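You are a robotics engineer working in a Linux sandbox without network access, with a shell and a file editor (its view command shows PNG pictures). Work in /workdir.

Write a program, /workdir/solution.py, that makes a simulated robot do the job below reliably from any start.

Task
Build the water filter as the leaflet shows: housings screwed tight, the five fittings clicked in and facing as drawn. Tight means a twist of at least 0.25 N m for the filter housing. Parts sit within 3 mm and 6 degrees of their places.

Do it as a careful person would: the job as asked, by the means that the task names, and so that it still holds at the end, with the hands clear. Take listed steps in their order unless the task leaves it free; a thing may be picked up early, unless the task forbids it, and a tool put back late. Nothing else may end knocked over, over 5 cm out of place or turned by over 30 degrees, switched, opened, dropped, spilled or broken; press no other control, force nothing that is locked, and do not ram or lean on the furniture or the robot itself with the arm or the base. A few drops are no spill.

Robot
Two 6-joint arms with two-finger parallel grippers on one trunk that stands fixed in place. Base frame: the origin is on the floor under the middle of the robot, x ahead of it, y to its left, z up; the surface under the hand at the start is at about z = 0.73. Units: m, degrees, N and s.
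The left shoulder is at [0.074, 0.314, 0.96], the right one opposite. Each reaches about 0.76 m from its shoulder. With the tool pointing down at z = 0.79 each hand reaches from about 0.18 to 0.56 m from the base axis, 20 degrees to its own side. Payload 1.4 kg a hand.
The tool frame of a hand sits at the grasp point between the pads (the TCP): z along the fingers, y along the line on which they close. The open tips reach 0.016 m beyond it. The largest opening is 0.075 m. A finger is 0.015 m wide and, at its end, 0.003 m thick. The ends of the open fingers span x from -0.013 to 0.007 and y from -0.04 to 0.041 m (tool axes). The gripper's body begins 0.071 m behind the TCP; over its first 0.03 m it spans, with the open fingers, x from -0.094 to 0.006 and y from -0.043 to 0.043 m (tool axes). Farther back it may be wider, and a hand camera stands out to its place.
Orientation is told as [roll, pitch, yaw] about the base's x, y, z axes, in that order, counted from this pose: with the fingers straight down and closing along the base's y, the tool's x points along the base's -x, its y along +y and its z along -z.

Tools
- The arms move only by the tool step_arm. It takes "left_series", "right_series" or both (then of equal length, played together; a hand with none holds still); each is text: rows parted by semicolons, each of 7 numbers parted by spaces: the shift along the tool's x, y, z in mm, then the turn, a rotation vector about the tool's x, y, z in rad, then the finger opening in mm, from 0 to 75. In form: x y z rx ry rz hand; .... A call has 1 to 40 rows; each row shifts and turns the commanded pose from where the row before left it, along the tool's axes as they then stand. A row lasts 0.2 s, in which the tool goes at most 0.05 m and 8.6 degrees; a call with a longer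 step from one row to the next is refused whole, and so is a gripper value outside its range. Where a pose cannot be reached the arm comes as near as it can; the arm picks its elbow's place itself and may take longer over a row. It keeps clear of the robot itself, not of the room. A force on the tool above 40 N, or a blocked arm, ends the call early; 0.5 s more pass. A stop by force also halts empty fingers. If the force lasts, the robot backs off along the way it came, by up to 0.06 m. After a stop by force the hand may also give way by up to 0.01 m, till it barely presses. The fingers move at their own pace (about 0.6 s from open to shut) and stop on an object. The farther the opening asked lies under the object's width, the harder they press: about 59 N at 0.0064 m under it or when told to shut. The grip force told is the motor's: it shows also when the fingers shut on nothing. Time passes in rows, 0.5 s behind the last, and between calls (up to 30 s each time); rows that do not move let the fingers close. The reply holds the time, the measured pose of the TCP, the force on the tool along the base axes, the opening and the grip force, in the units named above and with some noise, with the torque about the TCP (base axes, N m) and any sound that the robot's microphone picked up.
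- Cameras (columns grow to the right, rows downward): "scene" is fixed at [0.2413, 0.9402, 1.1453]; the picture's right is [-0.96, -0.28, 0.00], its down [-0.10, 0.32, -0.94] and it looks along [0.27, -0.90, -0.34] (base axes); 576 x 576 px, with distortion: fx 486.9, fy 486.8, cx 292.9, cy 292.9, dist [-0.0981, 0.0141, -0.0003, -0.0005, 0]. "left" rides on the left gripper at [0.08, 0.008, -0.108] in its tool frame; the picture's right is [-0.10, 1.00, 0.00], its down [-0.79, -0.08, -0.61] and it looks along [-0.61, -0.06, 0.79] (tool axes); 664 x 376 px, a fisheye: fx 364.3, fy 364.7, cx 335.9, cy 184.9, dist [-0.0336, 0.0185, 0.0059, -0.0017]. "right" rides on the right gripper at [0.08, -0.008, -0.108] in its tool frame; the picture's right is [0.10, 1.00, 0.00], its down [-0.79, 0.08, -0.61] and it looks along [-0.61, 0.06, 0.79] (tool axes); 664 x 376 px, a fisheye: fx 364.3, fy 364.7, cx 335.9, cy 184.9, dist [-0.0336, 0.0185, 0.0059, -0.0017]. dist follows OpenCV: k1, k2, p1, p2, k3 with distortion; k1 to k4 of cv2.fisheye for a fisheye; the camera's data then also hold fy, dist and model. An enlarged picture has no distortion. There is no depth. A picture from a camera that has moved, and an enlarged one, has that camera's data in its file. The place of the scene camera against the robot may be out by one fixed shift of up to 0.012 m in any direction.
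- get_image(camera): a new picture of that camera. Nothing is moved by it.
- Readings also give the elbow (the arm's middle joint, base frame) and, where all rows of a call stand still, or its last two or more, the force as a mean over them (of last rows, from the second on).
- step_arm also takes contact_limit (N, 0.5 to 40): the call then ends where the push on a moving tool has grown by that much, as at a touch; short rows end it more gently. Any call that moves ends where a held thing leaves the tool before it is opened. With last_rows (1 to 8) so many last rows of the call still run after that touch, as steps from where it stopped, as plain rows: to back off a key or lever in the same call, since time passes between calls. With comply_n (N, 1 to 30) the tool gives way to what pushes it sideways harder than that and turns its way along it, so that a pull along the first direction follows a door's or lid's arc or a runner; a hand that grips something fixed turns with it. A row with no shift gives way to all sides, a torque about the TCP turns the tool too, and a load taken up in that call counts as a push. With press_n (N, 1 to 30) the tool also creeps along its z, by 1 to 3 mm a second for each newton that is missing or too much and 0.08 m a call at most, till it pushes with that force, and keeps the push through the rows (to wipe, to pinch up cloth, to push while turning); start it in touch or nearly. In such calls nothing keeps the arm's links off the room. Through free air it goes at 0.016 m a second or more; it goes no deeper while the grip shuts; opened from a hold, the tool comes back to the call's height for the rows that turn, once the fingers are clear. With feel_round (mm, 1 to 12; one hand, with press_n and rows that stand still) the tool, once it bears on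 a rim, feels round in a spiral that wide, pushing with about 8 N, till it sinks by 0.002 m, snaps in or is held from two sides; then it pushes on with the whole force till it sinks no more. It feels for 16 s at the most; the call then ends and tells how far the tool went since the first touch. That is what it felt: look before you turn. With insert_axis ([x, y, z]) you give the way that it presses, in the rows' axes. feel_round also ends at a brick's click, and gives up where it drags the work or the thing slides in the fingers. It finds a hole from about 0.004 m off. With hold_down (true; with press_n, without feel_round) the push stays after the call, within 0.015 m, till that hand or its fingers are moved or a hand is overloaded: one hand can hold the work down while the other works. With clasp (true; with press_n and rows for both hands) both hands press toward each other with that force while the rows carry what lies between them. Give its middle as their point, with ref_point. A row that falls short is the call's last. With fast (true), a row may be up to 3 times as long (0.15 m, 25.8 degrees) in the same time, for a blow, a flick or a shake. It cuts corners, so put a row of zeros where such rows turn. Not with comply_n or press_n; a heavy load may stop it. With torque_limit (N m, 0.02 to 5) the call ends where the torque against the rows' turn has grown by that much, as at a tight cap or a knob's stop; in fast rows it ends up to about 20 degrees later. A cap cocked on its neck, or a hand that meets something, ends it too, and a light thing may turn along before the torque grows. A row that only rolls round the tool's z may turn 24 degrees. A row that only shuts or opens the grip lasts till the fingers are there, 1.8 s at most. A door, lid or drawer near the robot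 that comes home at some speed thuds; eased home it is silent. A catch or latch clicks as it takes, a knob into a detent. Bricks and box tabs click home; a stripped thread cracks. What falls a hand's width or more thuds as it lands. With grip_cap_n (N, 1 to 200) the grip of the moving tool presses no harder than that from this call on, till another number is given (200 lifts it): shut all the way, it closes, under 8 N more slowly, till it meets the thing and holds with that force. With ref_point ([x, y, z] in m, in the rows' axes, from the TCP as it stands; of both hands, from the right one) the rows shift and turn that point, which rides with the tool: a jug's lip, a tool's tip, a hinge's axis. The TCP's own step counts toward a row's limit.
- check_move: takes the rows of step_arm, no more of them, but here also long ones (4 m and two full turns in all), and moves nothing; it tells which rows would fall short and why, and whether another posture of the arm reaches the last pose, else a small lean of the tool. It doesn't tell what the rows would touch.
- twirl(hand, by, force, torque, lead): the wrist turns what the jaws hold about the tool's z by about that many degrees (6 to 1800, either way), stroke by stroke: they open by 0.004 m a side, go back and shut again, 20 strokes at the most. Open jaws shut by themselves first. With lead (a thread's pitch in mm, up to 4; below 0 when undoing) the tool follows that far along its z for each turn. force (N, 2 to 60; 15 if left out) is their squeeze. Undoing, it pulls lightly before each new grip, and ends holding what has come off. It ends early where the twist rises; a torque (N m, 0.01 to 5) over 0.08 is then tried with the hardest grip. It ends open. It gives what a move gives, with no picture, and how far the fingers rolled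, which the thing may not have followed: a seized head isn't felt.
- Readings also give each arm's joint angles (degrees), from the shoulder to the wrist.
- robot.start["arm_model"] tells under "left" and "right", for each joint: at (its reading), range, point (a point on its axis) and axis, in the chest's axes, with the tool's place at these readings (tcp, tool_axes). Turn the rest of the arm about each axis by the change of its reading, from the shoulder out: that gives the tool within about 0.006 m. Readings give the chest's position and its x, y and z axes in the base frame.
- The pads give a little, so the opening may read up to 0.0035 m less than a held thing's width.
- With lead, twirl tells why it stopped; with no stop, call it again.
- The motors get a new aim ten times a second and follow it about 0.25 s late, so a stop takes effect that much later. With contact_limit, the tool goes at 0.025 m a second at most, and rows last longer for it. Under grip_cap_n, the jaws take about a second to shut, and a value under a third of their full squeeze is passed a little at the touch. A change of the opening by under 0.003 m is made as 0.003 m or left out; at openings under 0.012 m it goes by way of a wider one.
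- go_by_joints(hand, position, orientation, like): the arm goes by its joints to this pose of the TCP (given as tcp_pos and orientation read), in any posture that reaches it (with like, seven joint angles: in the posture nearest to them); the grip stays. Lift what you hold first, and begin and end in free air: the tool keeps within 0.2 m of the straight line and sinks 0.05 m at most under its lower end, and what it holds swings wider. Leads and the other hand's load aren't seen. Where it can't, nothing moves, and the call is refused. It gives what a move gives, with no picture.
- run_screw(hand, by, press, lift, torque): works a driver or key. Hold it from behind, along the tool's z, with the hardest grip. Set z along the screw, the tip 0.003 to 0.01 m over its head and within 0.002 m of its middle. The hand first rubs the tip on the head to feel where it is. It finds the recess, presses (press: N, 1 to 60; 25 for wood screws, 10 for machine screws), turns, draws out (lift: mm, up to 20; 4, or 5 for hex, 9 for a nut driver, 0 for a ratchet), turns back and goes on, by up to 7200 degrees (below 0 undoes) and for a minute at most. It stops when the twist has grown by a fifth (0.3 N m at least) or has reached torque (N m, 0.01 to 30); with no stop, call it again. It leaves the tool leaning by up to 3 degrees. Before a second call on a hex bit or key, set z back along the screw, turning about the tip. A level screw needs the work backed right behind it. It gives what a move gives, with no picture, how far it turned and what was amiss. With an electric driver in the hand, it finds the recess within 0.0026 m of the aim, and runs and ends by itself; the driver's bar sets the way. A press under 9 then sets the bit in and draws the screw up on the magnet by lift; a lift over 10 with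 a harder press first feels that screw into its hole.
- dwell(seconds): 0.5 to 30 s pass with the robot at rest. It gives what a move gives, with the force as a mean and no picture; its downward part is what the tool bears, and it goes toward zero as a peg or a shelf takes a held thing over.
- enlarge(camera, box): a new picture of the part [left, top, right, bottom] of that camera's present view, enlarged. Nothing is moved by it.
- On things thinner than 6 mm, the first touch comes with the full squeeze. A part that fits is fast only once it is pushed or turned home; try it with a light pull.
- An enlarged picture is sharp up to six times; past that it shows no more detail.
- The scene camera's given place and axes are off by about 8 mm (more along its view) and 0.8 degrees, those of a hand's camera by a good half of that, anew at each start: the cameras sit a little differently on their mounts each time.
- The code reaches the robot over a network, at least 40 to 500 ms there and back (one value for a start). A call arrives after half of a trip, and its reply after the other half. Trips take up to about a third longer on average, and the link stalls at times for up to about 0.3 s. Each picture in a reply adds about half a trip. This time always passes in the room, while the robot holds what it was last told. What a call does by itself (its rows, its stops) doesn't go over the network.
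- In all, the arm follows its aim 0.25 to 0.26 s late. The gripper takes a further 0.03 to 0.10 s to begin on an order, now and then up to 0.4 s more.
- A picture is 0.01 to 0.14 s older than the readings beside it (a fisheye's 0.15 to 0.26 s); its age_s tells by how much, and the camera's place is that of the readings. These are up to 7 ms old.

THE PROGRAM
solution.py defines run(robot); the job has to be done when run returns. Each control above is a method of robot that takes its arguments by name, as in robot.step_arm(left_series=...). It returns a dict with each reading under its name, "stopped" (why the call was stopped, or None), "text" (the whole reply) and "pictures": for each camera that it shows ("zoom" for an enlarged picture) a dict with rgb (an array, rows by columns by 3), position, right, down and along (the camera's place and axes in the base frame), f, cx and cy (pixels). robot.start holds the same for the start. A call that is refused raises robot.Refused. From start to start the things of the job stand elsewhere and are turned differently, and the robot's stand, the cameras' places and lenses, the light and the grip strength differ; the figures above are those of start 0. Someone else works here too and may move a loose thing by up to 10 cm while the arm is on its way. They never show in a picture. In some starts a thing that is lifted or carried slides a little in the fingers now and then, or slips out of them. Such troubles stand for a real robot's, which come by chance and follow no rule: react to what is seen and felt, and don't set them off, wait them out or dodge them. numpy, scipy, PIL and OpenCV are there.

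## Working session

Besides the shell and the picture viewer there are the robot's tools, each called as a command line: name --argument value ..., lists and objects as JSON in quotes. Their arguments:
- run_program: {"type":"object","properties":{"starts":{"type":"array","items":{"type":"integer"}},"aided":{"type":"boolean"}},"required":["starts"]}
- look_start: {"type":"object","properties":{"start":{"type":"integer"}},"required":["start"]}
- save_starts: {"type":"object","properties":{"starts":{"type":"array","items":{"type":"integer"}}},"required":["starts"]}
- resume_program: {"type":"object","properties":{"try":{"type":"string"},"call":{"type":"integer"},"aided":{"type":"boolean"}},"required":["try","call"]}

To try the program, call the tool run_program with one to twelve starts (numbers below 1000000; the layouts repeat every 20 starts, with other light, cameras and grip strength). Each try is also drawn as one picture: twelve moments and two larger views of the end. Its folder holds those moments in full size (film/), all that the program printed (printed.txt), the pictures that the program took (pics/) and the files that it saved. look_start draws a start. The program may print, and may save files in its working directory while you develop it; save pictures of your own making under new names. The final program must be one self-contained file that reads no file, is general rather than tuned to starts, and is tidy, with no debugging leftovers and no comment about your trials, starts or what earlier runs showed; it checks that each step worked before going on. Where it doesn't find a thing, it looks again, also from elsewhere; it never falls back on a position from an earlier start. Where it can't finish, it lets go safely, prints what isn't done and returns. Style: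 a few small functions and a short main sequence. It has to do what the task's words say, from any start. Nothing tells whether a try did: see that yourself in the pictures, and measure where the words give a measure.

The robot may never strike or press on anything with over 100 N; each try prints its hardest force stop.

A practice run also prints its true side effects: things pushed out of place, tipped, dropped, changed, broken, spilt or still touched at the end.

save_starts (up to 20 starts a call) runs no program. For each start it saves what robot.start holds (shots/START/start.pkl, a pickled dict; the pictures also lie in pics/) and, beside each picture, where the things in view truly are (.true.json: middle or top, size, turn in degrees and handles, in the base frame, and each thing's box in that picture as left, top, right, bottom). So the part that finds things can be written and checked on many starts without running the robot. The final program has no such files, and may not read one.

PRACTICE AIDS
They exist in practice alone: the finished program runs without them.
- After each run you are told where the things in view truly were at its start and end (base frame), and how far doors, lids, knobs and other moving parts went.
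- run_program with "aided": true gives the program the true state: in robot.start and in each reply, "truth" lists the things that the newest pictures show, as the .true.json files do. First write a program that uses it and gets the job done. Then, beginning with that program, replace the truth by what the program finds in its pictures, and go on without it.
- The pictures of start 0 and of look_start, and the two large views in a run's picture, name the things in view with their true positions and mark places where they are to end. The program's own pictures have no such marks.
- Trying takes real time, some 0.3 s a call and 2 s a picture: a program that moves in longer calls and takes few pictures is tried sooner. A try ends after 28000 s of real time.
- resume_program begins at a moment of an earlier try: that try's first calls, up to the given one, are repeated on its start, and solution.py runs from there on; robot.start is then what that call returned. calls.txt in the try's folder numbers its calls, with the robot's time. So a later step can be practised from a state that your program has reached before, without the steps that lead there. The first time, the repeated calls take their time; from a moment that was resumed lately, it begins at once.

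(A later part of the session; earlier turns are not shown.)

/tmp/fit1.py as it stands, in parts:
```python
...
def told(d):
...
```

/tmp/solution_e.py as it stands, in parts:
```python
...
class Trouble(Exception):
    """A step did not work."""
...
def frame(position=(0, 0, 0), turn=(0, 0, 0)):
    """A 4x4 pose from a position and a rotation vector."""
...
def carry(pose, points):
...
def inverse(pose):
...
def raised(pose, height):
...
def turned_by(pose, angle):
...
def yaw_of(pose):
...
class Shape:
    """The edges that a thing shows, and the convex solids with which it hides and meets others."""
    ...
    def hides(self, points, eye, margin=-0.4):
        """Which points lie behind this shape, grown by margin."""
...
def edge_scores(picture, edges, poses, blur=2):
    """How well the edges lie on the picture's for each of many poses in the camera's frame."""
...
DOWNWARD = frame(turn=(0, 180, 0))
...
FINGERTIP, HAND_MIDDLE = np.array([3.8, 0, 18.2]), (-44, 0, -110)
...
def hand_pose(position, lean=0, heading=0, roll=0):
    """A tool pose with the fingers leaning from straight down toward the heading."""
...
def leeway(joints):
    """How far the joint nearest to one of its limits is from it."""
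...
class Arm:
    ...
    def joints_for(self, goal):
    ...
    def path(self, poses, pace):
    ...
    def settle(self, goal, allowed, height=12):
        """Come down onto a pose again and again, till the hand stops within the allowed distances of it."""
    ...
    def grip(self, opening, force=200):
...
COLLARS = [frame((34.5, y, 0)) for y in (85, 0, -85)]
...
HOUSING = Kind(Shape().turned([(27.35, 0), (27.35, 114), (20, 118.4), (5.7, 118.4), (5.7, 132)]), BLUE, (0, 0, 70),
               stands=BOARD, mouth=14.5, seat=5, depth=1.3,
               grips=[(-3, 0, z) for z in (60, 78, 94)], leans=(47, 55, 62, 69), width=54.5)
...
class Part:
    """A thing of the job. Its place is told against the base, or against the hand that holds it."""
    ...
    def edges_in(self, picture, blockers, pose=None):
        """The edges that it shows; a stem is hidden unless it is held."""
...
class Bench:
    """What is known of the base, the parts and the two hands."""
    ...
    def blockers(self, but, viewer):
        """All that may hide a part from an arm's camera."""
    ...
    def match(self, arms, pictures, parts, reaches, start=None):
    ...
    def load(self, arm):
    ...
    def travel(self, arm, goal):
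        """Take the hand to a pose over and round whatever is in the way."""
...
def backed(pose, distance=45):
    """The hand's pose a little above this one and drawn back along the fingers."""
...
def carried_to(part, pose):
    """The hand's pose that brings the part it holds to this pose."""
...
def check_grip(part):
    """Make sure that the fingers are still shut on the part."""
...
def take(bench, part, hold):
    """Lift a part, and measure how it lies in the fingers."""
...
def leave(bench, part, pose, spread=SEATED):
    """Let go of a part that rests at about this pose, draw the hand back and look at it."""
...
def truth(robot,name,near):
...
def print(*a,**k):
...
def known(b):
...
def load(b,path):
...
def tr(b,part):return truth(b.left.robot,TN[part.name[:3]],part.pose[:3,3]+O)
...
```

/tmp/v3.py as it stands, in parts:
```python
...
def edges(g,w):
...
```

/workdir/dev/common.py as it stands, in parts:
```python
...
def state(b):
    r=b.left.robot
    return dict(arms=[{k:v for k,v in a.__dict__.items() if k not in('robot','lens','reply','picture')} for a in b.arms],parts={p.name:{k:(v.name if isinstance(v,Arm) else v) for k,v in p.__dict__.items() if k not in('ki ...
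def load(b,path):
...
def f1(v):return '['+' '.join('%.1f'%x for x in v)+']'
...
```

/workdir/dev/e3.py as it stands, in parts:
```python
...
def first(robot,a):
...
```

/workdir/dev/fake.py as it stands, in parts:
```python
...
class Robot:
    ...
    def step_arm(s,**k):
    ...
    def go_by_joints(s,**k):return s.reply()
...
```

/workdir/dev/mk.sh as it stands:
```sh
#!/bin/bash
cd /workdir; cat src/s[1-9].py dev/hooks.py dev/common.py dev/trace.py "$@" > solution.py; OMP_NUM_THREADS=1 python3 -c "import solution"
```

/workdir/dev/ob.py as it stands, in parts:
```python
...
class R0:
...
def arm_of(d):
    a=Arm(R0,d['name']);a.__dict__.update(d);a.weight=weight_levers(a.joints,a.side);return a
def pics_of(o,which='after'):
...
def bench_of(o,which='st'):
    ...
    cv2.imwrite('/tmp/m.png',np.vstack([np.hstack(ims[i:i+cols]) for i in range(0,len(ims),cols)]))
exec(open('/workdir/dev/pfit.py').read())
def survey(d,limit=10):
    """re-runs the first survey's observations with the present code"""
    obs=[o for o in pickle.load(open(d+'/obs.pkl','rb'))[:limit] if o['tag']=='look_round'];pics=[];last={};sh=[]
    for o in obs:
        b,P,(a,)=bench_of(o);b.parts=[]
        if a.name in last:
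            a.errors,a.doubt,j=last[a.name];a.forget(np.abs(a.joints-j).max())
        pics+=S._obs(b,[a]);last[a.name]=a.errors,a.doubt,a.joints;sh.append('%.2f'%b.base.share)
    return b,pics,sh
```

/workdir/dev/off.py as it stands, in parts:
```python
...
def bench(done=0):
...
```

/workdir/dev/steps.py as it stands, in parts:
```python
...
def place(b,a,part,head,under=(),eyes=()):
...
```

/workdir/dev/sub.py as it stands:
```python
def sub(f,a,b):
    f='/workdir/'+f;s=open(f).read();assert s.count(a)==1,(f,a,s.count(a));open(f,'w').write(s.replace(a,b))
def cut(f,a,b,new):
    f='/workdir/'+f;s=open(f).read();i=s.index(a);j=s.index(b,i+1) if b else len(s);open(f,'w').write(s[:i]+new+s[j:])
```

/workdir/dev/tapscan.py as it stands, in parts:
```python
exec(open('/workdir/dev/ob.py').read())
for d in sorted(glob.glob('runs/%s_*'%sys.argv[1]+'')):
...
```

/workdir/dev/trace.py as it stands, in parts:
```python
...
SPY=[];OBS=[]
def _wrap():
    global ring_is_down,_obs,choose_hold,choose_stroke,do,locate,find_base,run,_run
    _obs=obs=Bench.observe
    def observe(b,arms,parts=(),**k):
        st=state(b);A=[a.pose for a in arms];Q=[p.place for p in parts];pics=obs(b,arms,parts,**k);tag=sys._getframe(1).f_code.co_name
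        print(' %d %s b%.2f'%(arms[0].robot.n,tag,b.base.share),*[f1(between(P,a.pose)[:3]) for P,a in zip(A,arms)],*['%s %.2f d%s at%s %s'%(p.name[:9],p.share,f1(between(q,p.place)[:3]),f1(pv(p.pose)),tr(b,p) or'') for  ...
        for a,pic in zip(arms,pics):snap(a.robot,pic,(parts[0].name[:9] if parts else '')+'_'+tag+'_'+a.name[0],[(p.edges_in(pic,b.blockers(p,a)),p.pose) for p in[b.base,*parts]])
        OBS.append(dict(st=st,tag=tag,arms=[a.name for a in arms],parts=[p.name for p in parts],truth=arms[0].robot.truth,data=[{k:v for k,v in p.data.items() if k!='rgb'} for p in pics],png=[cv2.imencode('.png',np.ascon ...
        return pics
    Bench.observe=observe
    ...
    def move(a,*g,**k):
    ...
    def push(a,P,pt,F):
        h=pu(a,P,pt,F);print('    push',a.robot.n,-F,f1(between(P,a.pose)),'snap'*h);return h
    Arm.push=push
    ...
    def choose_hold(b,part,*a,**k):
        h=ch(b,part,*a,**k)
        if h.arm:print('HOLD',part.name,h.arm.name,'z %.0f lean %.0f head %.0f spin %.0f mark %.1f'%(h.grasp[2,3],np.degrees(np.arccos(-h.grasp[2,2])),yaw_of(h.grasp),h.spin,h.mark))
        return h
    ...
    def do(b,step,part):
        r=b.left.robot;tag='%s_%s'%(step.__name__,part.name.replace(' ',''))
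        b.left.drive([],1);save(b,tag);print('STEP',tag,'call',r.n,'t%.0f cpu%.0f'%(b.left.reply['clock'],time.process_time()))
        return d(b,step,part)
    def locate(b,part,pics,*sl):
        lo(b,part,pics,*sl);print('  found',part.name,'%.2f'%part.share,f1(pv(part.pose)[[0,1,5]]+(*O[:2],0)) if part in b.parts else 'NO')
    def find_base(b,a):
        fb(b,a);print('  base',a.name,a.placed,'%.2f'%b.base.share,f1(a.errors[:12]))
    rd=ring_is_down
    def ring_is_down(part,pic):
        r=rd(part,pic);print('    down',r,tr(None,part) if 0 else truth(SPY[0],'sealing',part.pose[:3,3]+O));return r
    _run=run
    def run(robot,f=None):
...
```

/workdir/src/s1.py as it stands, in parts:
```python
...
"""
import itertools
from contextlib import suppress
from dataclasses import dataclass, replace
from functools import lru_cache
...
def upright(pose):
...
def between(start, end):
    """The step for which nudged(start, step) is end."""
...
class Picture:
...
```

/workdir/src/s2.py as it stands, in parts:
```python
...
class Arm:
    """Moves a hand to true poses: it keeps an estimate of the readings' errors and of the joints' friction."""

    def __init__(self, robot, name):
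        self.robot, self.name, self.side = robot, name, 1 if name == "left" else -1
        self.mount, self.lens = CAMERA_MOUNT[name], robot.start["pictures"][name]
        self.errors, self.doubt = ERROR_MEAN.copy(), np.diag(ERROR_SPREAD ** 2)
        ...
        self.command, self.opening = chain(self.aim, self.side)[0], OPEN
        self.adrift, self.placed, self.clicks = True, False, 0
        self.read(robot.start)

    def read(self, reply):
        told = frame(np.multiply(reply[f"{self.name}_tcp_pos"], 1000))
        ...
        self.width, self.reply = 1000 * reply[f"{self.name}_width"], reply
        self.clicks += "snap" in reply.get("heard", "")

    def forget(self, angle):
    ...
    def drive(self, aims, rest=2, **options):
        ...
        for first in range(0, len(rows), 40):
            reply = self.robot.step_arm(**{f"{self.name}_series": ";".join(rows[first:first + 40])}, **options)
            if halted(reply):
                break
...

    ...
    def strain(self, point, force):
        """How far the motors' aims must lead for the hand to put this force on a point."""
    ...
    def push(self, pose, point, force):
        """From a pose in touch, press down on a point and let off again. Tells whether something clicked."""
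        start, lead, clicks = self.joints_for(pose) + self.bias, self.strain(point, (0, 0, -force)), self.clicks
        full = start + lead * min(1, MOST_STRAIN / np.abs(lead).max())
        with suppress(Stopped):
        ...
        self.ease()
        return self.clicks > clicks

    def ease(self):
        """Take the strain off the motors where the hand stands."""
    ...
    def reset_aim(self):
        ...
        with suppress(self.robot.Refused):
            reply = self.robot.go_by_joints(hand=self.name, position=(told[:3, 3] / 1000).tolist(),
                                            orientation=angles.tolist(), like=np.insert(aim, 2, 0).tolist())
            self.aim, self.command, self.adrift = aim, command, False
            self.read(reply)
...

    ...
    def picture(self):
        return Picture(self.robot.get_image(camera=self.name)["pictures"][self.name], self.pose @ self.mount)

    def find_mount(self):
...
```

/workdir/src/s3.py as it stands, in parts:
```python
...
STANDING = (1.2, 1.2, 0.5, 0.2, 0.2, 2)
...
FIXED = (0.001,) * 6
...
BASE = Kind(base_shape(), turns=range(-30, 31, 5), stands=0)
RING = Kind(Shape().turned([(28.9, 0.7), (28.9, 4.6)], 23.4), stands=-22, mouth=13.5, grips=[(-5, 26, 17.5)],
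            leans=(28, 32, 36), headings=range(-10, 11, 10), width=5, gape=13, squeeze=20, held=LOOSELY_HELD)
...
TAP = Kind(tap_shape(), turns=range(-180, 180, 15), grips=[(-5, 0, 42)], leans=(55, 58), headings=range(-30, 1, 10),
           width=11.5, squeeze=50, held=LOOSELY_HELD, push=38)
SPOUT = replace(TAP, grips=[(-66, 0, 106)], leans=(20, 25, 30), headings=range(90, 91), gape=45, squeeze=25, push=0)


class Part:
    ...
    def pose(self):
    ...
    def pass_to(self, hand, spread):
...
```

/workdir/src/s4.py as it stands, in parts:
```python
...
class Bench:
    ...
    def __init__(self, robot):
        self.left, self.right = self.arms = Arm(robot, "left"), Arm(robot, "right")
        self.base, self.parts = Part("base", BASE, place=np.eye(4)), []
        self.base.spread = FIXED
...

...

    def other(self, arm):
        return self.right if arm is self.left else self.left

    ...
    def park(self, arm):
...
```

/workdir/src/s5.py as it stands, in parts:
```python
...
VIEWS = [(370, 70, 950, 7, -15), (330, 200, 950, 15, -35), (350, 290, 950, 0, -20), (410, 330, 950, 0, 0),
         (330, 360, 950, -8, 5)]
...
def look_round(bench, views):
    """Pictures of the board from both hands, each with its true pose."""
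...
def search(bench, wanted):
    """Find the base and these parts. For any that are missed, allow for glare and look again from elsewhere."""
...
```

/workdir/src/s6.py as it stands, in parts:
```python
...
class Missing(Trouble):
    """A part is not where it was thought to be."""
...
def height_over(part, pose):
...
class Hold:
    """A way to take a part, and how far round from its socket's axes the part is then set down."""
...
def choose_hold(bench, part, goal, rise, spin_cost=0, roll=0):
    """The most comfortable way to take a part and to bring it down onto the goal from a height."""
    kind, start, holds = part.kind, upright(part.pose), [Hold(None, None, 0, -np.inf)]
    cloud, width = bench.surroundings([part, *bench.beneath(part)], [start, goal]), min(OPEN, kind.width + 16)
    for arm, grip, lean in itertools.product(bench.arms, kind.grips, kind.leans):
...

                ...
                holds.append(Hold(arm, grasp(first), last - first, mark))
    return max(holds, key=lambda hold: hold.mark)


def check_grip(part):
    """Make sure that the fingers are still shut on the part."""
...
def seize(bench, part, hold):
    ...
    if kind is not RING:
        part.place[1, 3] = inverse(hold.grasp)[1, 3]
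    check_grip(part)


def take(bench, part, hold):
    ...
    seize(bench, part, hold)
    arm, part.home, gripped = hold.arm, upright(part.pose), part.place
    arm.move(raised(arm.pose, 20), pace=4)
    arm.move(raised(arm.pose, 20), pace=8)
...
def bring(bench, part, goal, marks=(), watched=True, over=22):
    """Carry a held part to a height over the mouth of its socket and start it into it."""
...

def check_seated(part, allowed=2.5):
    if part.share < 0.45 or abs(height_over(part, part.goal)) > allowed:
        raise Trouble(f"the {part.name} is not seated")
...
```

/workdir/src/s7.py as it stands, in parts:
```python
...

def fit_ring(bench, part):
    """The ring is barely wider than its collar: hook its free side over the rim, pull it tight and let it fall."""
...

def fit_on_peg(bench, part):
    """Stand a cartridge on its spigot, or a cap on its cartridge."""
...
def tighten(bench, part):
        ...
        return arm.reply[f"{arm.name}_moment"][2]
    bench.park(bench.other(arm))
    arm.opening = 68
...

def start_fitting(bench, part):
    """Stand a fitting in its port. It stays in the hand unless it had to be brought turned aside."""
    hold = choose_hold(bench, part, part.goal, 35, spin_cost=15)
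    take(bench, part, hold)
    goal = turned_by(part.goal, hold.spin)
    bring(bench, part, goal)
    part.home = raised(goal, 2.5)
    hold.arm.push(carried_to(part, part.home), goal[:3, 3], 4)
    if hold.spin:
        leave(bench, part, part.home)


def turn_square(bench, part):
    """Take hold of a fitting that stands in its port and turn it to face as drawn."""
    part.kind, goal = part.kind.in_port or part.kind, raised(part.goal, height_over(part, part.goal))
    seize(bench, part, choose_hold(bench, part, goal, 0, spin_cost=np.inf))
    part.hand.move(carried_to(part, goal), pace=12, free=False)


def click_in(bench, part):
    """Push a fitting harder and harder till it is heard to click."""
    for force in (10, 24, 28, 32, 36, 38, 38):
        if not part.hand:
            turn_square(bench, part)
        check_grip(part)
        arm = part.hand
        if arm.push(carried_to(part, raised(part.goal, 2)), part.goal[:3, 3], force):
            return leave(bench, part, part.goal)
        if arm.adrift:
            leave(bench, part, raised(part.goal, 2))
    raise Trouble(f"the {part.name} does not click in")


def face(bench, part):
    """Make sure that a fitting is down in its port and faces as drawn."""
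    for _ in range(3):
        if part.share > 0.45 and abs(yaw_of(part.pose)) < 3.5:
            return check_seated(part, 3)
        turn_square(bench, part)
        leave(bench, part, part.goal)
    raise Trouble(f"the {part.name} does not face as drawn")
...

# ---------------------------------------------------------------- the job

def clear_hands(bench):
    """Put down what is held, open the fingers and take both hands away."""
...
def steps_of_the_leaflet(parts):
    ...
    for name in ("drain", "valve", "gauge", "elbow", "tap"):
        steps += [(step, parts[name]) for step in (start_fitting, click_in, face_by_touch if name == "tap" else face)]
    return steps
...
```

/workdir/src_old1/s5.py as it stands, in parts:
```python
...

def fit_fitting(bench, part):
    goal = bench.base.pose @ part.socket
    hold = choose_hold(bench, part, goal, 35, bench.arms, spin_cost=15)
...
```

```bash
cd /workdir; cat /tmp/e.out; for d in runs/047*; do echo $d; grep -E 'WEDGE|down|GAVE|Error|#' $d/out.txt | tr -s ' ' | sed 's/ down//' | tr '\n' '|' | sed 's/WEDGE/\n  W/g'; echo; done; grep -E 'rub|WEDGE|down' runs/047_start1/out.txt | head -30
```

```text
29 18 cpu379 housing 0.74 [1.3 -1.1 -0.0] n10 s1.0 | ring 3 0.67 [-0.7 -0.0 0.0] n10 s1.0 | valve 0.68 [0.4 -0.6 -0.2] n18 s1.0 | tap 0.54 [1.5 -0.4 0.1] n18 s1.0 | elbow 0.59 [2.0 -1.7 2.5] n18 s1.0
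26 18 cpu102 valve 0.66 [2.0 -5.8 -1.6] n10 s1.0 | drain 0.86 [0.0 -0.0 -0.0] n10 s1.6
31 18 cpu100 housing 0.84 [-0.0 -1.6 -0.0] n10 s1.0 | housing 0.83 [-1.3 -1.3 -0.0] n10 s1.0 | carbon  0.91 [1.0 1.6 0.0] n10 s1.0
runs/047_start1

  W 150 T32,85,11/-124.0/18| False T34,85,11/-124.0/18| False T34,85,11/-124.0/17| False T34,85,11/-124.0/17| False T34,85,11/-126.0/15| False T34,85,11/-126.0/15| False T34,85,11/-124.0/18| True T34,85,2/-127.0/0|
  W 120 T34,0,9/-121.0/10| True T36,0,2/-118.0/0|
  W 120 T36,-84,11/-129.0/17| True T34,-85,2/-130.0/0|
runs/047_start2

  W 90 T36,86,12/-122.0/20| False T36,93,13/-135.0/21| # 56 stopped in row 2 (left hand): the force on the tool passed its limit a {'stopped in row 2 (left hand)': 'the force on the tool passed its limit at 40 N (the readings are from after the stop); the commanded pose is now the measured one'}|GAVE UP the left arm was held up (stopped in row 2 (left hand): the force on the tool passed its limit at 40 N (the readings are from after the stop); the commanded pose is now the measured one)|
  W 0 T38,-2,13/-121.0/21| False T36,-1,12/-118.0/20| False T34,0,10/-118.0/14| True T34,0,2/-116.0/0|
  W 90 T38,-83,12/-143.0/20| False T36,-85,11/-143.0/17| False T36,-85,11/-143.0/17| False T36,-85,11/-143.0/17| False T36,-85,11/-143.0/17|GAVE UP the ring 3 is not seated|
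runs/047_start23

  W 150 T34,85,9/-120.0/11| True T34,85,2/-121.0/0|
  W 150 T34,1,11/-120.0/18| False T34,0,11/-120.0/17| False T34,0,11/-120.0/17| False T34,0,11/-118.0/16| False T34,0,10/-119.0/14| False T34,0,10/-119.0/15| False T34,0,11/-118.0/14| False T34,1,10/-120.0/16| False T34,0,10/-118.0/14|GAVE UP the ring 2 is not seated|
  W 30 T34,-86,11/-141.0/17| True T34,-84,2/-136.0/0|
runs/047_start4

  W 90 T36,87,12/-121.0/20| False T36,90,13/-125.0/21| False T34,95,13/-130.0/21| False T28,97,13/-138.0/21| False T26,99,13/-133.0/20| False T26,99,12/-133.0/20| False T26,99,12/-133.0/20| False T26,89,13/-148.0/21| False T26,90,13/-148.0/21|GAVE UP the ring 1 is not seated|
  W 60 T36,1,12/-119.0/19| False T36,0,11/-121.0/17| False T36,0,11/-121.0/17| False T36,-1,11/-121.0/18| False T36,-1,11/-122.0/17| False T36,0,11/-119.0/15| False T36,0,10/-116.0/16| True T34,1,2/-118.0/0|
  W -60 T36,-88,13/-130.0/21| False T36,-92,13/-131.0/22| False T22,-92,13/-109.0/21| False T22,-92,13/-109.0/21| False T22,-85,13/-101.0/21| False T22,-86,13/-101.0/21| # 252 stopped in row 3 (left hand): the force on the tool passed its limit a {'stopped in row 3 (left hand)': 'the force on the tool passed its limit at 40 N (the readings are from after the stop); the commanded pose is now the measured one'}|GAVE UP the left arm was held up (stopped in row 3 (left hand): the force on the tool passed its limit at 40 N (the readings are from after the stop); the commanded pose is now the measured one)|
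runs/047_start5

  W 0 T38,83,12/-123.0/21| False T36,84,12/-126.0/19| False T36,85,12/-125.0/18| False T36,85,11/-127.0/18| False T36,85,11/-126.0/18| False T36,85,11/-128.0/16| False T36,85,10/-129.0/15| True T34,86,2/-133.0/0|
  W 150 T34,2,12/-123.0/20| False T34,1,11/-121.0/17| False T34,1,11/-121.0/17| False T34,1,11/-121.0/17| False T34,1,11/-121.0/17| False T34,0,11/-118.0/17| False T34,0,10/-116.0/14| True T34,0,2/-118.0/0|
  W 90 T38,-83,13/-132.0/21| False T38,-76,13/-143.0/21| False T36,-74,13/-146.0/22| False T36,-74,13/-146.0/22| False T36,-74,13/-146.0/22|GAVE UP the ring 3 is not seated|
runs/047_start6

  W 150 T34,86,11/-121.0/18| False T34,85,11/-120.0/18| False T34,85,11/-121.0/17| False T34,85,11/-119.0/16| False T34,85,10/-120.0/13| False T34,85,10/-120.0/13| False T34,85,10/-117.0/15| False T34,85,10/-119.0/12| True T36,85,2/-118.0/0|
  W 150 T34,1,11/-119.0/17| True T36,-1,2/-115.0/0|
  W 30 T36,-87,12/-138.0/20| True T34,-85,2/-138.0/0|
WEDGE 150 T32,85,11/-124.0/18
    rub 46 [-3.8 1.8 13.0 0.2 1.0 -0.1]
    rub 48 [-5.2 -2.7 12.4 -0.1 1.0 -0.5]
    down False T34,85,11/-124.0/18
    rub 54 [-3.4 0.9 13.3 0.2 1.1 -0.1]
    rub 56 [-4.3 -3.8 12.9 -0.1 1.0 -0.6]
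    down False T34,85,11/-124.0/17
    rub 62 [-4.7 1.1 12.9 0.3 0.9 -0.2]
    rub 64 [-4.7 -0.1 9.9 0.2 1.0 -0.2]
    down False T34,85,11/-124.0/17
    rub 70 [-2.8 0.5 13.3 0.2 0.8 0.0]
    rub 72 [-4.1 -1.9 12.9 -0.2 0.9 -0.2]
    down False T34,85,11/-126.0/15
    rub 78 [-4.7 -0.5 13.1 0.1 0.8 -0.2]
    rub 80 [-4.7 -1.6 12.6 -0.0 0.7 -0.2]
    down False T34,85,11/-126.0/15
    rub 85 [-3.9 1.4 13.1 0.3 0.9 -0.1]
    rub 87 [-3.9 1.3 9.4 0.1 0.7 0.1]
    down False T34,85,11/-124.0/18
    rub 93 [-2.1 1.5 13.7 0.4 0.5 0.1]
    rub 95 [-2.5 1.4 13.1 0.3 0.6 0.2]
    down True T34,85,2/-127.0/0
WEDGE 120 T34,0,9/-121.0/10
    rub 120 [-3.2 2.8 12.9 0.6 1.1 0.1]
    rub 122 [-5.9 4.5 3.2 0.8 1.6 0.2]
    down True T36,0,2/-118.0/0
WEDGE 120 T36,-84,11/-129.0/17
    rub 148 [-3.9 0.6 13.3 0.5 0.8 0.1]
    rub 150 [-5.4 3.7 3.4 0.8 1.4 0.1]
    down True T34,-85,2/-130.0/0
```

```bash
cd /workdir; python3 - <<'E'
import glob,re,collections
rows=[];rej=0
for f in sorted(glob.glob('runs/04[15]_*/out.txt')):
    L=[l for l in open(f) if re.match(r' \d+ (fit_ring|leave) ',l) and ' ring ' in l]
    for a,b in zip(L,L[1:]):
        m=re.search(r'ring \d ([\d.]+) d.*at\[(.*?)\] T(\S+)',a)
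        if not m or 'fit_ring' not in a:continue
        v=[float(x) for x in m.group(2).split()]
        if v[2]>25:continue
        t=re.split('[,/]',m.group(3))
        if 'leave' in b:
            u=re.split('[,/]',re.search(r' T(\S+)',b).group(1));rows.append((int(t[2]),int(t[4]),v[2],v[3],int(u[4])))
        else:rej+=1
print(len(rows),'rejected',rej)
c=collections.defaultdict(list)
for z,t,ez,et,o in rows:c[z,t].append(o)
for k in sorted(c):print(k,c[k])
import numpy as np
print(np.mean([r[0]-2.6-r[2] for r in rows]),np.std([r[0]-2.6-r[2] for r in rows]),np.mean([r[2] for r in rows]),np.std([r[2] for r in rows]))
E
```

```text
29 rejected 3
(13, 7) [0]
(13, 8) [0]
(13, 9) [0]
(14, 6) [0]
(14, 7) [0, 0, 0]
(14, 8) [0, 0]
(15, 6) [0, 0, 0, 0, 0, 0, 0]
(15, 7) [0, 0, 0]
(15, 8) [0, 0]
(16, 5) [0]
(16, 6) [0, 0, 0]
(16, 7) [0]
(18, 5) [0]
(18, 6) [11]
(19, 7) [21]
-0.6448275862068962 0.7595762007568709 13.148275862068962 0.9817720395760017
```

```bash
cd /workdir; export OMP_NUM_THREADS=1; python3 - <<'E'
import sys;sys.path.insert(0,'dev')
from sub import sub,cut
cut('src/s7.py','def fit_ring(','def fit_on_peg(','''def hook_ring(bench, part, collar, side=1):
    """The ring is barely wider than its collar: hook its free side over the rim, pull it tight and let it fall.
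    The collar's pose is turned to the hand's heading; side tells whether the ring's left or right wall is held."""
    arm = part.hand
    turn = yaw_of(inverse(part.place) @ DOWNWARD)

    def hooked(pull, height, tilt):
        ring = collar @ frame((0, side * (pull - 22.85), RING.mouth + height), (side * tilt, 0, 0))
        return carried_to(part, turned_by(ring @ frame((0, side * 23.7, 0)), -turn))
    bench.travel(arm, hooked(-7, 18, 20))
    for _ in range(6):
        check_grip(part)
        bench.observe([arm], [part])
        arm.settle(hooked(-7, -6, 20), (1, 2.5, 1.5), 22)
        arm.move(hooked(9, -6, 20), pace=3, free=False)
        fingertip = carry(inverse(part.place), FINGERTIP)[2]
        arm.move(hooked(9, -5.5 - fingertip, 7.5), pace=3, free=False)
        bench.observe([arm], [part])
        aside, ahead = (inverse(collar) @ part.pose)[:2, 3]
        if abs(aside) < 1.8 and 0.2 < side * ahead < 4:
            return leave(bench, part, part.goal, FIXED)
        arm.move(hooked(-3, 8, 12), hooked(-7, 18, 20), pace=6)
    raise Trouble(f"the {part.name} does not go over its collar")


def darkness(picture, pose, radius):
    """How much of a circle round a collar is dark, as far as the picture shows it."""
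    def brightness(points):
        colours, shown = picture.colours(points)
        return colours[shown & ~BASE.shape.hides(points, picture.pose[:3, 3], 1)].max(1)
    circle = brightness(carry(pose, Shape().circle(radius, 2).edges[:, :3]))
    beside = brightness(Shape().circle(37, 2, frame((*pose[:2, 3], 0))).edges[:, :3])
    return np.mean(circle < 0.35 * np.median(beside)) if min(len(circle), len(beside)) > 12 else 0


def press_ring(bench, arm, collar):
    """A falling ring may wedge at a slant: press it down with the fingers astride the collar, and look at it."""
    arm.opening, astride = 50.5, collar @ hand_pose((0, 0, 0), 32) @ frame(-FINGERTIP)
    arm.settle(raised(astride, 22), (2.5, 1.2, 3), 14)
    arm.move(raised(astride, 3), pace=3, free=False)
    arm.move(raised(astride, 22), backed(raised(astride, 12)), pace=6)
    return bench.observe([arm])[0]


def rehook_ring(bench, part, arm, collar, picture):
    """Take a ring by the side that hangs on the rim, and hook it on anew."""
    def hanging(way):
        side, turn = way
        return darkness(picture, turned_by(collar, turn) @ frame((0, -side, 8.5), (18 * side, 0, 0)), 26)

    def grasp(side, turn):
        return turned_by(collar, turn) @ hand_pose((-5, 24.5 * side, 34), 30)
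    ways = itertools.product((1, -1), range(-30, 31, 15))
    side, turn = max((way for way in ways if leeway(arm.joints_for(grasp(*way))) > 8), key=hanging, default=(1, 0))
    arm.opening = 17
    arm.settle(grasp(side, turn), (2, 1.5, 1), 20)
    arm.grip(0, RING.squeeze)
    part.place = collar @ frame(turn=(0, 0, turn)) @ frame((0, -1.5 * side, 16.5))
    part.pass_to(arm, RING.held)
    check_grip(part)
    arm.move(raised(arm.pose, 20), pace=4)
    hook_ring(bench, part, collar, side)


def fit_ring(bench, part):
    """Lay a ring round its collar, and make sure that it lies on the base all round."""
    hold = choose_hold(bench, part, raised(part.goal, RING.mouth), 25, roll=20)
    collar = turned_by(part.socket, yaw_of(hold.grasp) + hold.spin)
    if part.spread != FIXED:
        take(bench, part, hold)
        hook_ring(bench, part, collar)
    for attempt in range(8):
        picture = press_ring(bench, hold.arm, collar)
        if darkness(picture, part.goal, 27.8) > 0.9:
            return
        if attempt % 2:
            rehook_ring(bench, part, hold.arm, collar, picture)
    raise Trouble(f"the {part.name} is not seated")


''')
sub('src/s3.py','grips=[(-5, 26, 17.5)]','grips=[(-5, 26, 18.2)]')
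cut('dev/trace.py','    rd=ring_is_down','    _run=run','''    pr=press_ring
    def press_ring(b,a,c):
        r=pr(b,a,c);print('    down %.2f'%darkness(r,c,27.8),truth(SPY[0],'sealing',c[:3,3]+O));return r
''')
sub('dev/trace.py','global ring_is_down,','global press_ring,')
E
```

```text
(no output)
```

```bash
cd /workdir; export OMP_NUM_THREADS=1; python3 - <<'E'
import sys;sys.path.insert(0,'dev')
from sub import sub,cut
sub('src/s7.py','''    arm = part.hand
    turn = yaw_of(inverse(part.place) @ DOWNWARD)
''','''    arm, turn = part.hand, yaw_of(inverse(part.place))
''')
sub('src/s7.py','''    part.place = collar @ frame(turn=(0, 0, turn)) @ frame((0, -1.5 * side, 16.5))
    part.pass_to(arm, RING.held)
    check_grip(part)
''','''    if not grips(arm, RING):
        arm.grip(17)
        return arm.move(backed(arm.pose), pace=6)
    part.place = turned_by(collar, turn) @ frame((0, -1.5 * side, 16.5))
    part.pass_to(arm, RING.held)
''')
cut('src/s6.py','def check_grip(','    bench.park(bench.other(arm))','''def grips(arm, kind):
    return abs(arm.width - kind.width) < 2.5 + 0.08 * kind.width


def check_grip(part):
    """Make sure that the fingers are still shut on the part."""
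    if not grips(part.hand, part.kind):
        part.pass_to(None, STANDING)
        raise Missing(f"the {part.name} is not in the fingers")


def seize(bench, part, hold):
    """Shut the hand on a part."""
    arm, kind = hold.arm, part.kind
''')
sub('src/s6.py','''    kind, start, holds = part.kind, upright(part.pose), [Hold(None, None, 0, -np.inf)]
''','''    kind, start, holds = part.kind, upright(part.pose), []
''')
sub('src/s6.py','''    return max(holds, key=lambda hold: hold.mark)
''','''    if all(hold.mark == -np.inf for hold in holds):
        raise Trouble(f"the {part.name} is out of reach")
    return max(holds, key=lambda hold: hold.mark)
''')
# sounds
sub('src/s1.py','import itertools\n','import itertools\nimport re\n')
sub('src/s2.py','''    def __init__(self, robot, name):
        self.robot, self.name, self.side = robot, name, 1 if name == "left" else -1
''','''    def __init__(self, robot, name, sounds):
        self.robot, self.name, self.side, self.sounds = robot, name, 1 if name == "left" else -1, sounds
''')
sub('src/s2.py','''        self.adrift, self.placed, self.clicks = True, False, 0
        self.read(robot.start)

''','''        self.adrift, self.placed = True, False
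        self.read(robot.start)

    def ask(self, control, **arguments):
        """Call one of the robot's controls, and note what is heard of catches that take or let go."""
        reply = control(**arguments)
        self.sounds.extend(re.findall("snap|pop", reply.get("heard", "")))
        return reply

''')
sub('src/s2.py','''        self.clicks += "snap" in reply.get("heard", "")
''','')
sub('src/s2.py','''            reply = self.robot.step_arm(**{f"{self.name}_series": ";".join(rows[first:first + 40])}, **options)
''','''            reply = self.ask(self.robot.step_arm, **{f"{self.name}_series": ";".join(rows[first:][:40])}, **options)
''')
sub('src/s2.py','''press down on a point and let off again. Tells whether something clicked."""
        start, lead, clicks = self.joints_for(pose) + self.bias, self.strain(point, (0, 0, -force)), self.clicks
''','''press down on a point and let off again."""
        start, lead = self.joints_for(pose) + self.bias, self.strain(point, (0, 0, -force))
''')
sub('src/s2.py','''        return self.clicks > clicks
''','')
sub('src/s2.py','''            reply = self.robot.go_by_joints(hand=self.name, position=(told[:3, 3] / 1000).tolist(),
                                            orientation=angles.tolist(), like=np.insert(aim, 2, 0).tolist())
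''','''            reply = self.ask(self.robot.go_by_joints, hand=self.name, position=(told[:3, 3] / 1000).tolist(),
                             orientation=angles.tolist(), like=np.insert(aim, 2, 0).tolist())
''')
sub('src/s2.py','''        return Picture(self.robot.get_image(camera=self.name)["pictures"][self.name], self.pose @ self.mount)
''','''        return Picture(self.ask(self.robot.get_image, camera=self.name)["pictures"][self.name], self.pose @ self.mount)
''')
sub('src/s4.py','''        self.left, self.right = self.arms = Arm(robot, "left"), Arm(robot, "right")
''','''        self.sounds = []
        self.left, self.right = self.arms = Arm(robot, "left", self.sounds), Arm(robot, "right", self.sounds)
''')
sub('src/s4.py','''    def other(self, arm):''','''    def clicked(self):
        """Whether the fitting that is being put in has been heard to click, and not to pop out since."""
        return self.sounds[-1:] == ["snap"]

    def other(self, arm):''')
sub('src/s3.py','''SPOUT = replace(TAP, grips=[(-66, 0, 106)], leans=(20, 25, 30), headings=range(90, 91), gape=45, squeeze=25, push=0)
''','''SPOUT = replace(TAP, grips=[(-56, 0, 122)], leans=(25, 30, 35, 40, 45), headings=range(90, 91), gape=45, squeeze=200,
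                push=0, in_port=TAP)
''')
cut('src/s7.py','def start_fitting(','# ---------------------------------------------------------------- the job','''def start_fitting(bench, part):
    """Stand a fitting in its port. It stays in the hand unless it had to be brought turned aside."""
    hold = choose_hold(bench, part, part.goal, 35, spin_cost=15)
    take(bench, part, hold)
    bench.sounds.clear()
    goal = turned_by(part.goal, hold.spin)
    bring(bench, part, goal)
    part.home = raised(goal, 2.5)
    hold.arm.push(carried_to(part, part.home), goal[:3, 3], 4)
    if hold.spin:
        leave(bench, part, part.home)


def hold_in_port(bench, part, kind=None):
    """Take hold of a fitting that stands in its port."""
    part.kind = kind or part.kind.in_port or part.kind
    seize(bench, part, choose_hold(bench, part, raised(part.goal, height_over(part, part.goal)), 0, spin_cost=np.inf))


def turn_square(bench, part):
    """Turn a held fitting in its port to face as drawn. If it has clicked in, it has to let go of its catch first."""
    goal, way = raised(part.goal, height_over(part, part.goal)), -np.sign(yaw_of(part.pose))
    for beyond in range(2, 17, 2):
        if bench.clicked():
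            part.hand.move(carried_to(part, turned_by(goal, way * beyond)), pace=12, free=False)
    part.hand.move(carried_to(part, goal), pace=12, free=False)


def click_in(bench, part):
    """Push a fitting harder and harder till it is heard to click."""
    for force in (10, 24, 28, 32, 36, 38, 38):
        if bench.clicked():
            break
        if not part.hand:
            hold_in_port(bench, part)
            turn_square(bench, part)
        check_grip(part)
        if part.kind is TAP:  # its round column may twist between the pads
            bench.observe(bench.arms, [part])
        part.hand.push(carried_to(part, raised(part.goal, 2)), part.goal[:3, 3], force)
        if part.hand.adrift:
            leave(bench, part, raised(part.goal, 2))
    if part.hand:
        leave(bench, part, part.goal)
    if not bench.clicked():
        raise Trouble(f"the {part.name} does not click in")


def feel_facing(bench, part):
    """Chrome mirrors false edges, so the tap's facing is felt, with its spout between the pads."""
    hold_in_port(bench, part, SPOUT)
    part.hand.ease()
    x, y, _ = carry(inverse(part.goal), part.hand.pose[:3, 3])
    part.place = inverse(part.hand.pose) @ turned_by(part.goal, np.degrees(np.arctan2(x, -y)))


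def face(bench, part):
    """Make sure that a fitting is down in its port and faces as drawn; else turn it and click it in anew."""
    for _ in range(3):
        click_in(bench, part)
        if part.name == "tap":
            feel_facing(bench, part)
        elif part.share < 0.45 or abs(yaw_of(part.pose)) > 4:
            hold_in_port(bench, part)
        square = abs(yaw_of(part.pose)) < 4.3
        if not square:
            turn_square(bench, part)
        if part.hand:
            leave(bench, part, part.goal)
        if square and bench.clicked():
            return check_seated(part, 3)
    raise Trouble(f"the {part.name} does not face as drawn")


''')
sub('src/s7.py','(start_fitting, click_in, face_by_touch if name == "tap" else face)','(start_fitting, fit_fitting)')
sub('src/s7.py','''def face(bench, part):
    """Make sure that a fitting is down in its port and faces as drawn; else turn it and click it in anew."""''','''def fit_fitting(bench, part):
    """Click a fitting in and make sure that it faces as drawn; else turn it and click it in anew."""''')
sub('dev/trace.py',"h=pu(a,P,pt,F);print('    push',a.robot.n,-F,f1(between(P,a.pose)),'snap'*h);return h","n=len(a.sounds);pu(a,P,pt,F);print('    push',a.robot.n,-F,f1(between(P,a.pose)),*a.sounds[n:])")
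sub('dev/trace.py',"if h.arm:print('HOLD'","print('HOLD'")
sub('dev/common.py',"('robot','lens','reply','picture')","('robot','lens','reply','picture','sounds')")
sub('dev/ob.py','a=Arm(R0,d[\'name\'])','a=Arm(R0,d[\'name\'],[])')
E
grep -n "snapshot\|vars(" src/s4.py | head; cat dev/fake.py | head -40
```

```text
25:    def snapshot(self):
26:        return [(thing, vars(thing).copy()) for thing in (*self.arms, self.base, *self.parts)]
29:    def restore(snapshot):
30:        for thing, values in snapshot:
31:            vars(thing).update(values)
37:        before, tries, expected, misfits = self.snapshot(), [], 20, []
52:            tries.append((share_of(met) + (1.5 * hits - 0.5 * count) / expected - handicap, self.snapshot()))
"""kinematic dry run: no vision, no contact"""
import sys;sys.path.insert(0,'/workdir')
import solution as S
from solution import *
class Robot:
    class Refused(Exception):pass
    def __init__(s):
        s.start=pickle.load(open('/workdir/shots/0/start.pkl','rb'));s.n=0;s.t=0;s.r={k:v for k,v in s.start.items() if k!='pictures'};s.truth=None
    def reply(s):
        s.n+=1;s.t+=.8
        for a in s.b.arms:
            told=CHEST@a.command@DOWNWARD;load=s.b.load(a)
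            s.r[a.name+'_tcp_pos']=told[:3,3]/1000;s.r[a.name+'_orientation']=Rotation.from_matrix(told[:3,:3]).as_euler('xyz',degrees=True)
            s.r[a.name+'_width']=(a.opening or s.w)/1000;s.r[a.name+'_moment']=[0,0,.6 if s.k>22 else .1]
        return dict(s.r,clock=s.t,heard='snap')
    def step_arm(s,**k):
        s.t+=.2*(1+[v for n,v in k.items() if 'series' in n][0].count(';'));s.k+=sys._getframe(4).f_code.co_name in('move','swing');return s.reply()
    def go_by_joints(s,**k):return s.reply()
def make():
    r=Robot();b=r.b=Bench(r);P=known(b);r.k=0;r.w=0
    for a in b.arms:a.errors=np.r_[-O,np.zeros(21)];a.friction=a.friction*0;a.placed=True
    S.FRICTION=S.FRICTION*0
    def observe(b,arms,parts=()):
        r.t+=.5
        for p in[b.base,*parts]:p.share=1
    Bench.observe=observe
    def rub(a,P,pt,o,f):a.move(raised(P,-2))
    Arm.rub=rub;Arm.push=lambda a,P,pt,F:(a.move(P),'snap')[1]
    S.save=lambda *a:None;pr=S.print;S.print=lambda *a:None if a[0].startswith('    ') else pr(*a)
    return r,b,P
if __name__=='__main__':
    r,b,P=make()
    for k,(step,part) in enumerate(steps_of_the_leaflet(P)):
        if k<int(sys.argv[1]):part.place=part.goal;part.spread=SEATED;continue
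        r.w=(part.kind.in_port if step.__name__=="click_in" and part.kind.in_port else part.kind).width;r.k=0
        try:
            print(step.__name__,end=' ');t=time.time();step(b,part);print('   ok t%.0f cpu %.0f'%(r.t,time.time()-t))
        except Trouble as e:print('TROUBLE',e);part.hand=None;part.place=part.goal;part.spread=SEATED
```

```bash
cd /workdir; export OMP_NUM_THREADS=1; python3 - <<'E'
import sys;sys.path.insert(0,'dev')
from sub import sub,cut
sub('src/s7.py','''        elif part.share < 0.45 or abs(yaw_of(part.pose)) > 4:
            hold_in_port(bench, part)
        square = abs(yaw_of(part.pose)) < 4.3
''','''        elif part.share > 0.45 and abs(yaw_of(part.pose)) > 4:
            hold_in_port(bench, part)
        square = not part.hand or abs(yaw_of(part.pose)) < 4.3
''')
sub('src/s7.py','''            return check_seated(part, 3)
    raise Trouble(f"the {part.name} does not face''','''            return
    raise Trouble(f"the {part.name} does not face''')
sub('src/s7.py','''    part.hand.move(carried_to(part, goal), pace=12, free=False)
''','''    part.hand.move(carried_to(part, goal), pace=12, free=False)
    part.home = part.pose
''')
sub('src/s6.py','''    arm, part.home, gripped = hold.arm, upright(part.pose), part.place
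''','''    arm, gripped = hold.arm, part.place
''')
sub('src/s6.py','''        part.place[1, 3] = inverse(hold.grasp)[1, 3]
''','''        part.place[1, 3] = inverse(hold.grasp)[1, 3]
    part.home = upright(part.pose)
''')
sub('src/s6.py','def check_seated(part, allowed=2.5):','def check_seated(part):')
sub('src/s6.py','part.goal)) > allowed:','part.goal)) > 2.5:')
E
dev/mk.sh; cat > /tmp/h.py <<'E'
import sys;sys.path.insert(0,'/workdir/dev')
from ob import *
d=sys.argv[1];out=[]
for o in pickle.load(open(d+'/obs.pkl','rb')):
    b,P,arms=bench_of(o,'after')
    if 'tap' not in o['after']['parts']:continue
    t=P['tap']
    for p in pics_of(o):
        e=t.edges_in(p,b.blockers(t,getattr(b,p.arm.name)));e=e[e[:,1]<-25]
        if len(e)>25 and np.linalg.norm(p.pose[:3,3]-t.pose[:3,3])<380:
            ys=np.arange(-20,20.1,1);s=edge_scores(p,e,np.array([inverse(p.pose)@turned_by(upright(t.pose),y) for y in ys]),2);out.append('%d %s:%d(%.0f)'%(o['after']['n'],o['tag'][:4],ys[s.argmax()],100*s.max()))
print(' '.join(out))
E
python3 /tmp/h.py runs/045_start26; grep -E 'STEP|HOLD|STROKE' runs/045_start26/out.txt | tail -22 | cut -c1-100
```

```text
75 leav:2(14) 79 pres:1(10) 107 pres:18(13) 231 look:-3(17) 233 look:-3(7) 237 look:6(14) 250 brin:3(13) 252 ente:3(13) 272 brin:3(15) 274 ente:2(11) 289 leav:-1(15) 293 seiz:-7(5) 410 seiz:-1(7) 550 seiz:0(10) 719 take:12(4) 768 seiz:-3(10) 786 leav:-3(11) 790 seiz:-3(10) 802 leav:-3(11) 811 seiz:-3(11) 830 leav:-4(10) 834 seiz:-4(12) 845 leav:-5(11) 849 seiz:-4(11) 860 leav:-5(12) 875 seiz:-5(11) 899 leav:-6(10) 913 seiz:-6(12) 938 leav:-9(12)
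STEP tighten_housing2 call 327 t775 cpu161
STROKE left 58 35 -65
STEP fit_housing_housing1 call 407 t991 cpu163
HOLD housing 1 right z 94 lean 62 head -30 spin 90 mark -8.9
STEP tighten_housing1 call 454 t1109 cpu177
STROKE right 58 80 -10
STEP fit_housing_housing3 call 548 t1347 cpu180
HOLD housing 3 right z 94 lean 55 head 40 spin 0 mark -3.0
STEP tighten_housing3 call 581 t1428 cpu190
STROKE right 46 80 -10
STEP fit_brace_brace call 669 t1657 cpu192
HOLD brace left z 17 lean 45 head -90 spin 0 mark -17.2
STEP start_fitting_drain call 709 t1758 cpu202
HOLD drain right z 19 lean 35 head 10 spin 0 mark -6.8
STEP click_in_drain call 747 t1848 cpu210
HOLD drain left z 19 lean 40 head -30 spin 0 mark -4.4
HOLD drain left z 19 lean 40 head -30 spin 0 mark -4.0
HOLD drain left z 19 lean 40 head -30 spin 0 mark -4.0
HOLD drain left z 19 lean 40 head -30 spin 0 mark -3.9
HOLD drain left z 19 lean 40 head -30 spin 0 mark -3.9
HOLD drain left z 19 lean 40 head -30 spin 0 mark -4.0
HOLD drain left z 19 lean 40 head -30 spin 0 mark -4.0
```

```bash
cd /workdir; export OMP_NUM_THREADS=1; cat > dev/e26.py <<'E'
def trial(robot):
    b=Bench(robot);P=known(b);parts=b.parts;b.parts=[];look_round(b,VIEWS[:3]);b.parts=parts;rng=np.random.default_rng(int(robot.start['left_tcp_pos'][0]*1e4))
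    for _,part in steps_of_the_leaflet(P)[:3]:
      try:
        hold=choose_hold(b,part,raised(part.goal,RING.mouth),25,roll=20);take(b,part,hold);arm,heading=hold.arm,yaw_of(hold.grasp);collar=turned_by(part.socket,heading+hold.spin)
        phi=rng.choice([90,90,90,60,120,45,135,-90,-60,-120]);off=2.6*np.array([np.cos(np.radians(phi)),np.sin(np.radians(phi))])
        def at(z):return carried_to(part,turned_by(collar@frame((*off,z)),-heading))
        b.travel(arm,at(35));b.observe([arm],[part]);arm.settle(at(18.5),(1,1,1.5),15);leave(b,part,part.goal,FIXED);print('WEDGE',phi,tr(b,part))
        do(b,fit_ring,part)
      except Trouble as t:print('GAVE UP',t);clear_hands(b)
    for k in range(3):b.parts.append(Part('housing ph%d'%k,HOUSING,COLLARS[k],raised(COLLARS[k],5)))
    for n in('elbow','tap'):
      try:
        p=P[n];do(b,start_fitting,p);s=p.socket;off=rng.choice([-8,8]);p.socket=turned_by(s,off);print('OFF',n,off)
        if not p.hand:hold_in_port(b,p)
        p.hand.move(carried_to(p,raised(p.goal,2.5)),free=False);click_in(b,p);p.socket=s;do(b,fit_fitting,p);print('FINAL',n,b.sounds,tr(b,p))
      except Trouble as t:print('GAVE UP',t);clear_hands(b)
    clear_hands(b)
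E
python3 - <<'E'
import sys;sys.path.insert(0,'dev')
from sub import sub,cut
sub('dev/trace.py','global press_ring,','global press_ring,feel_facing,')
sub('dev/trace.py','    _run=run','''    ff=feel_facing
    def feel_facing(b,p):
        ff(b,p);print('TOUCH %.1f'%yaw_of(p.pose))
    _run=run''')
E
dev/mk.sh dev/e26.py
```

```text
(no output)
```

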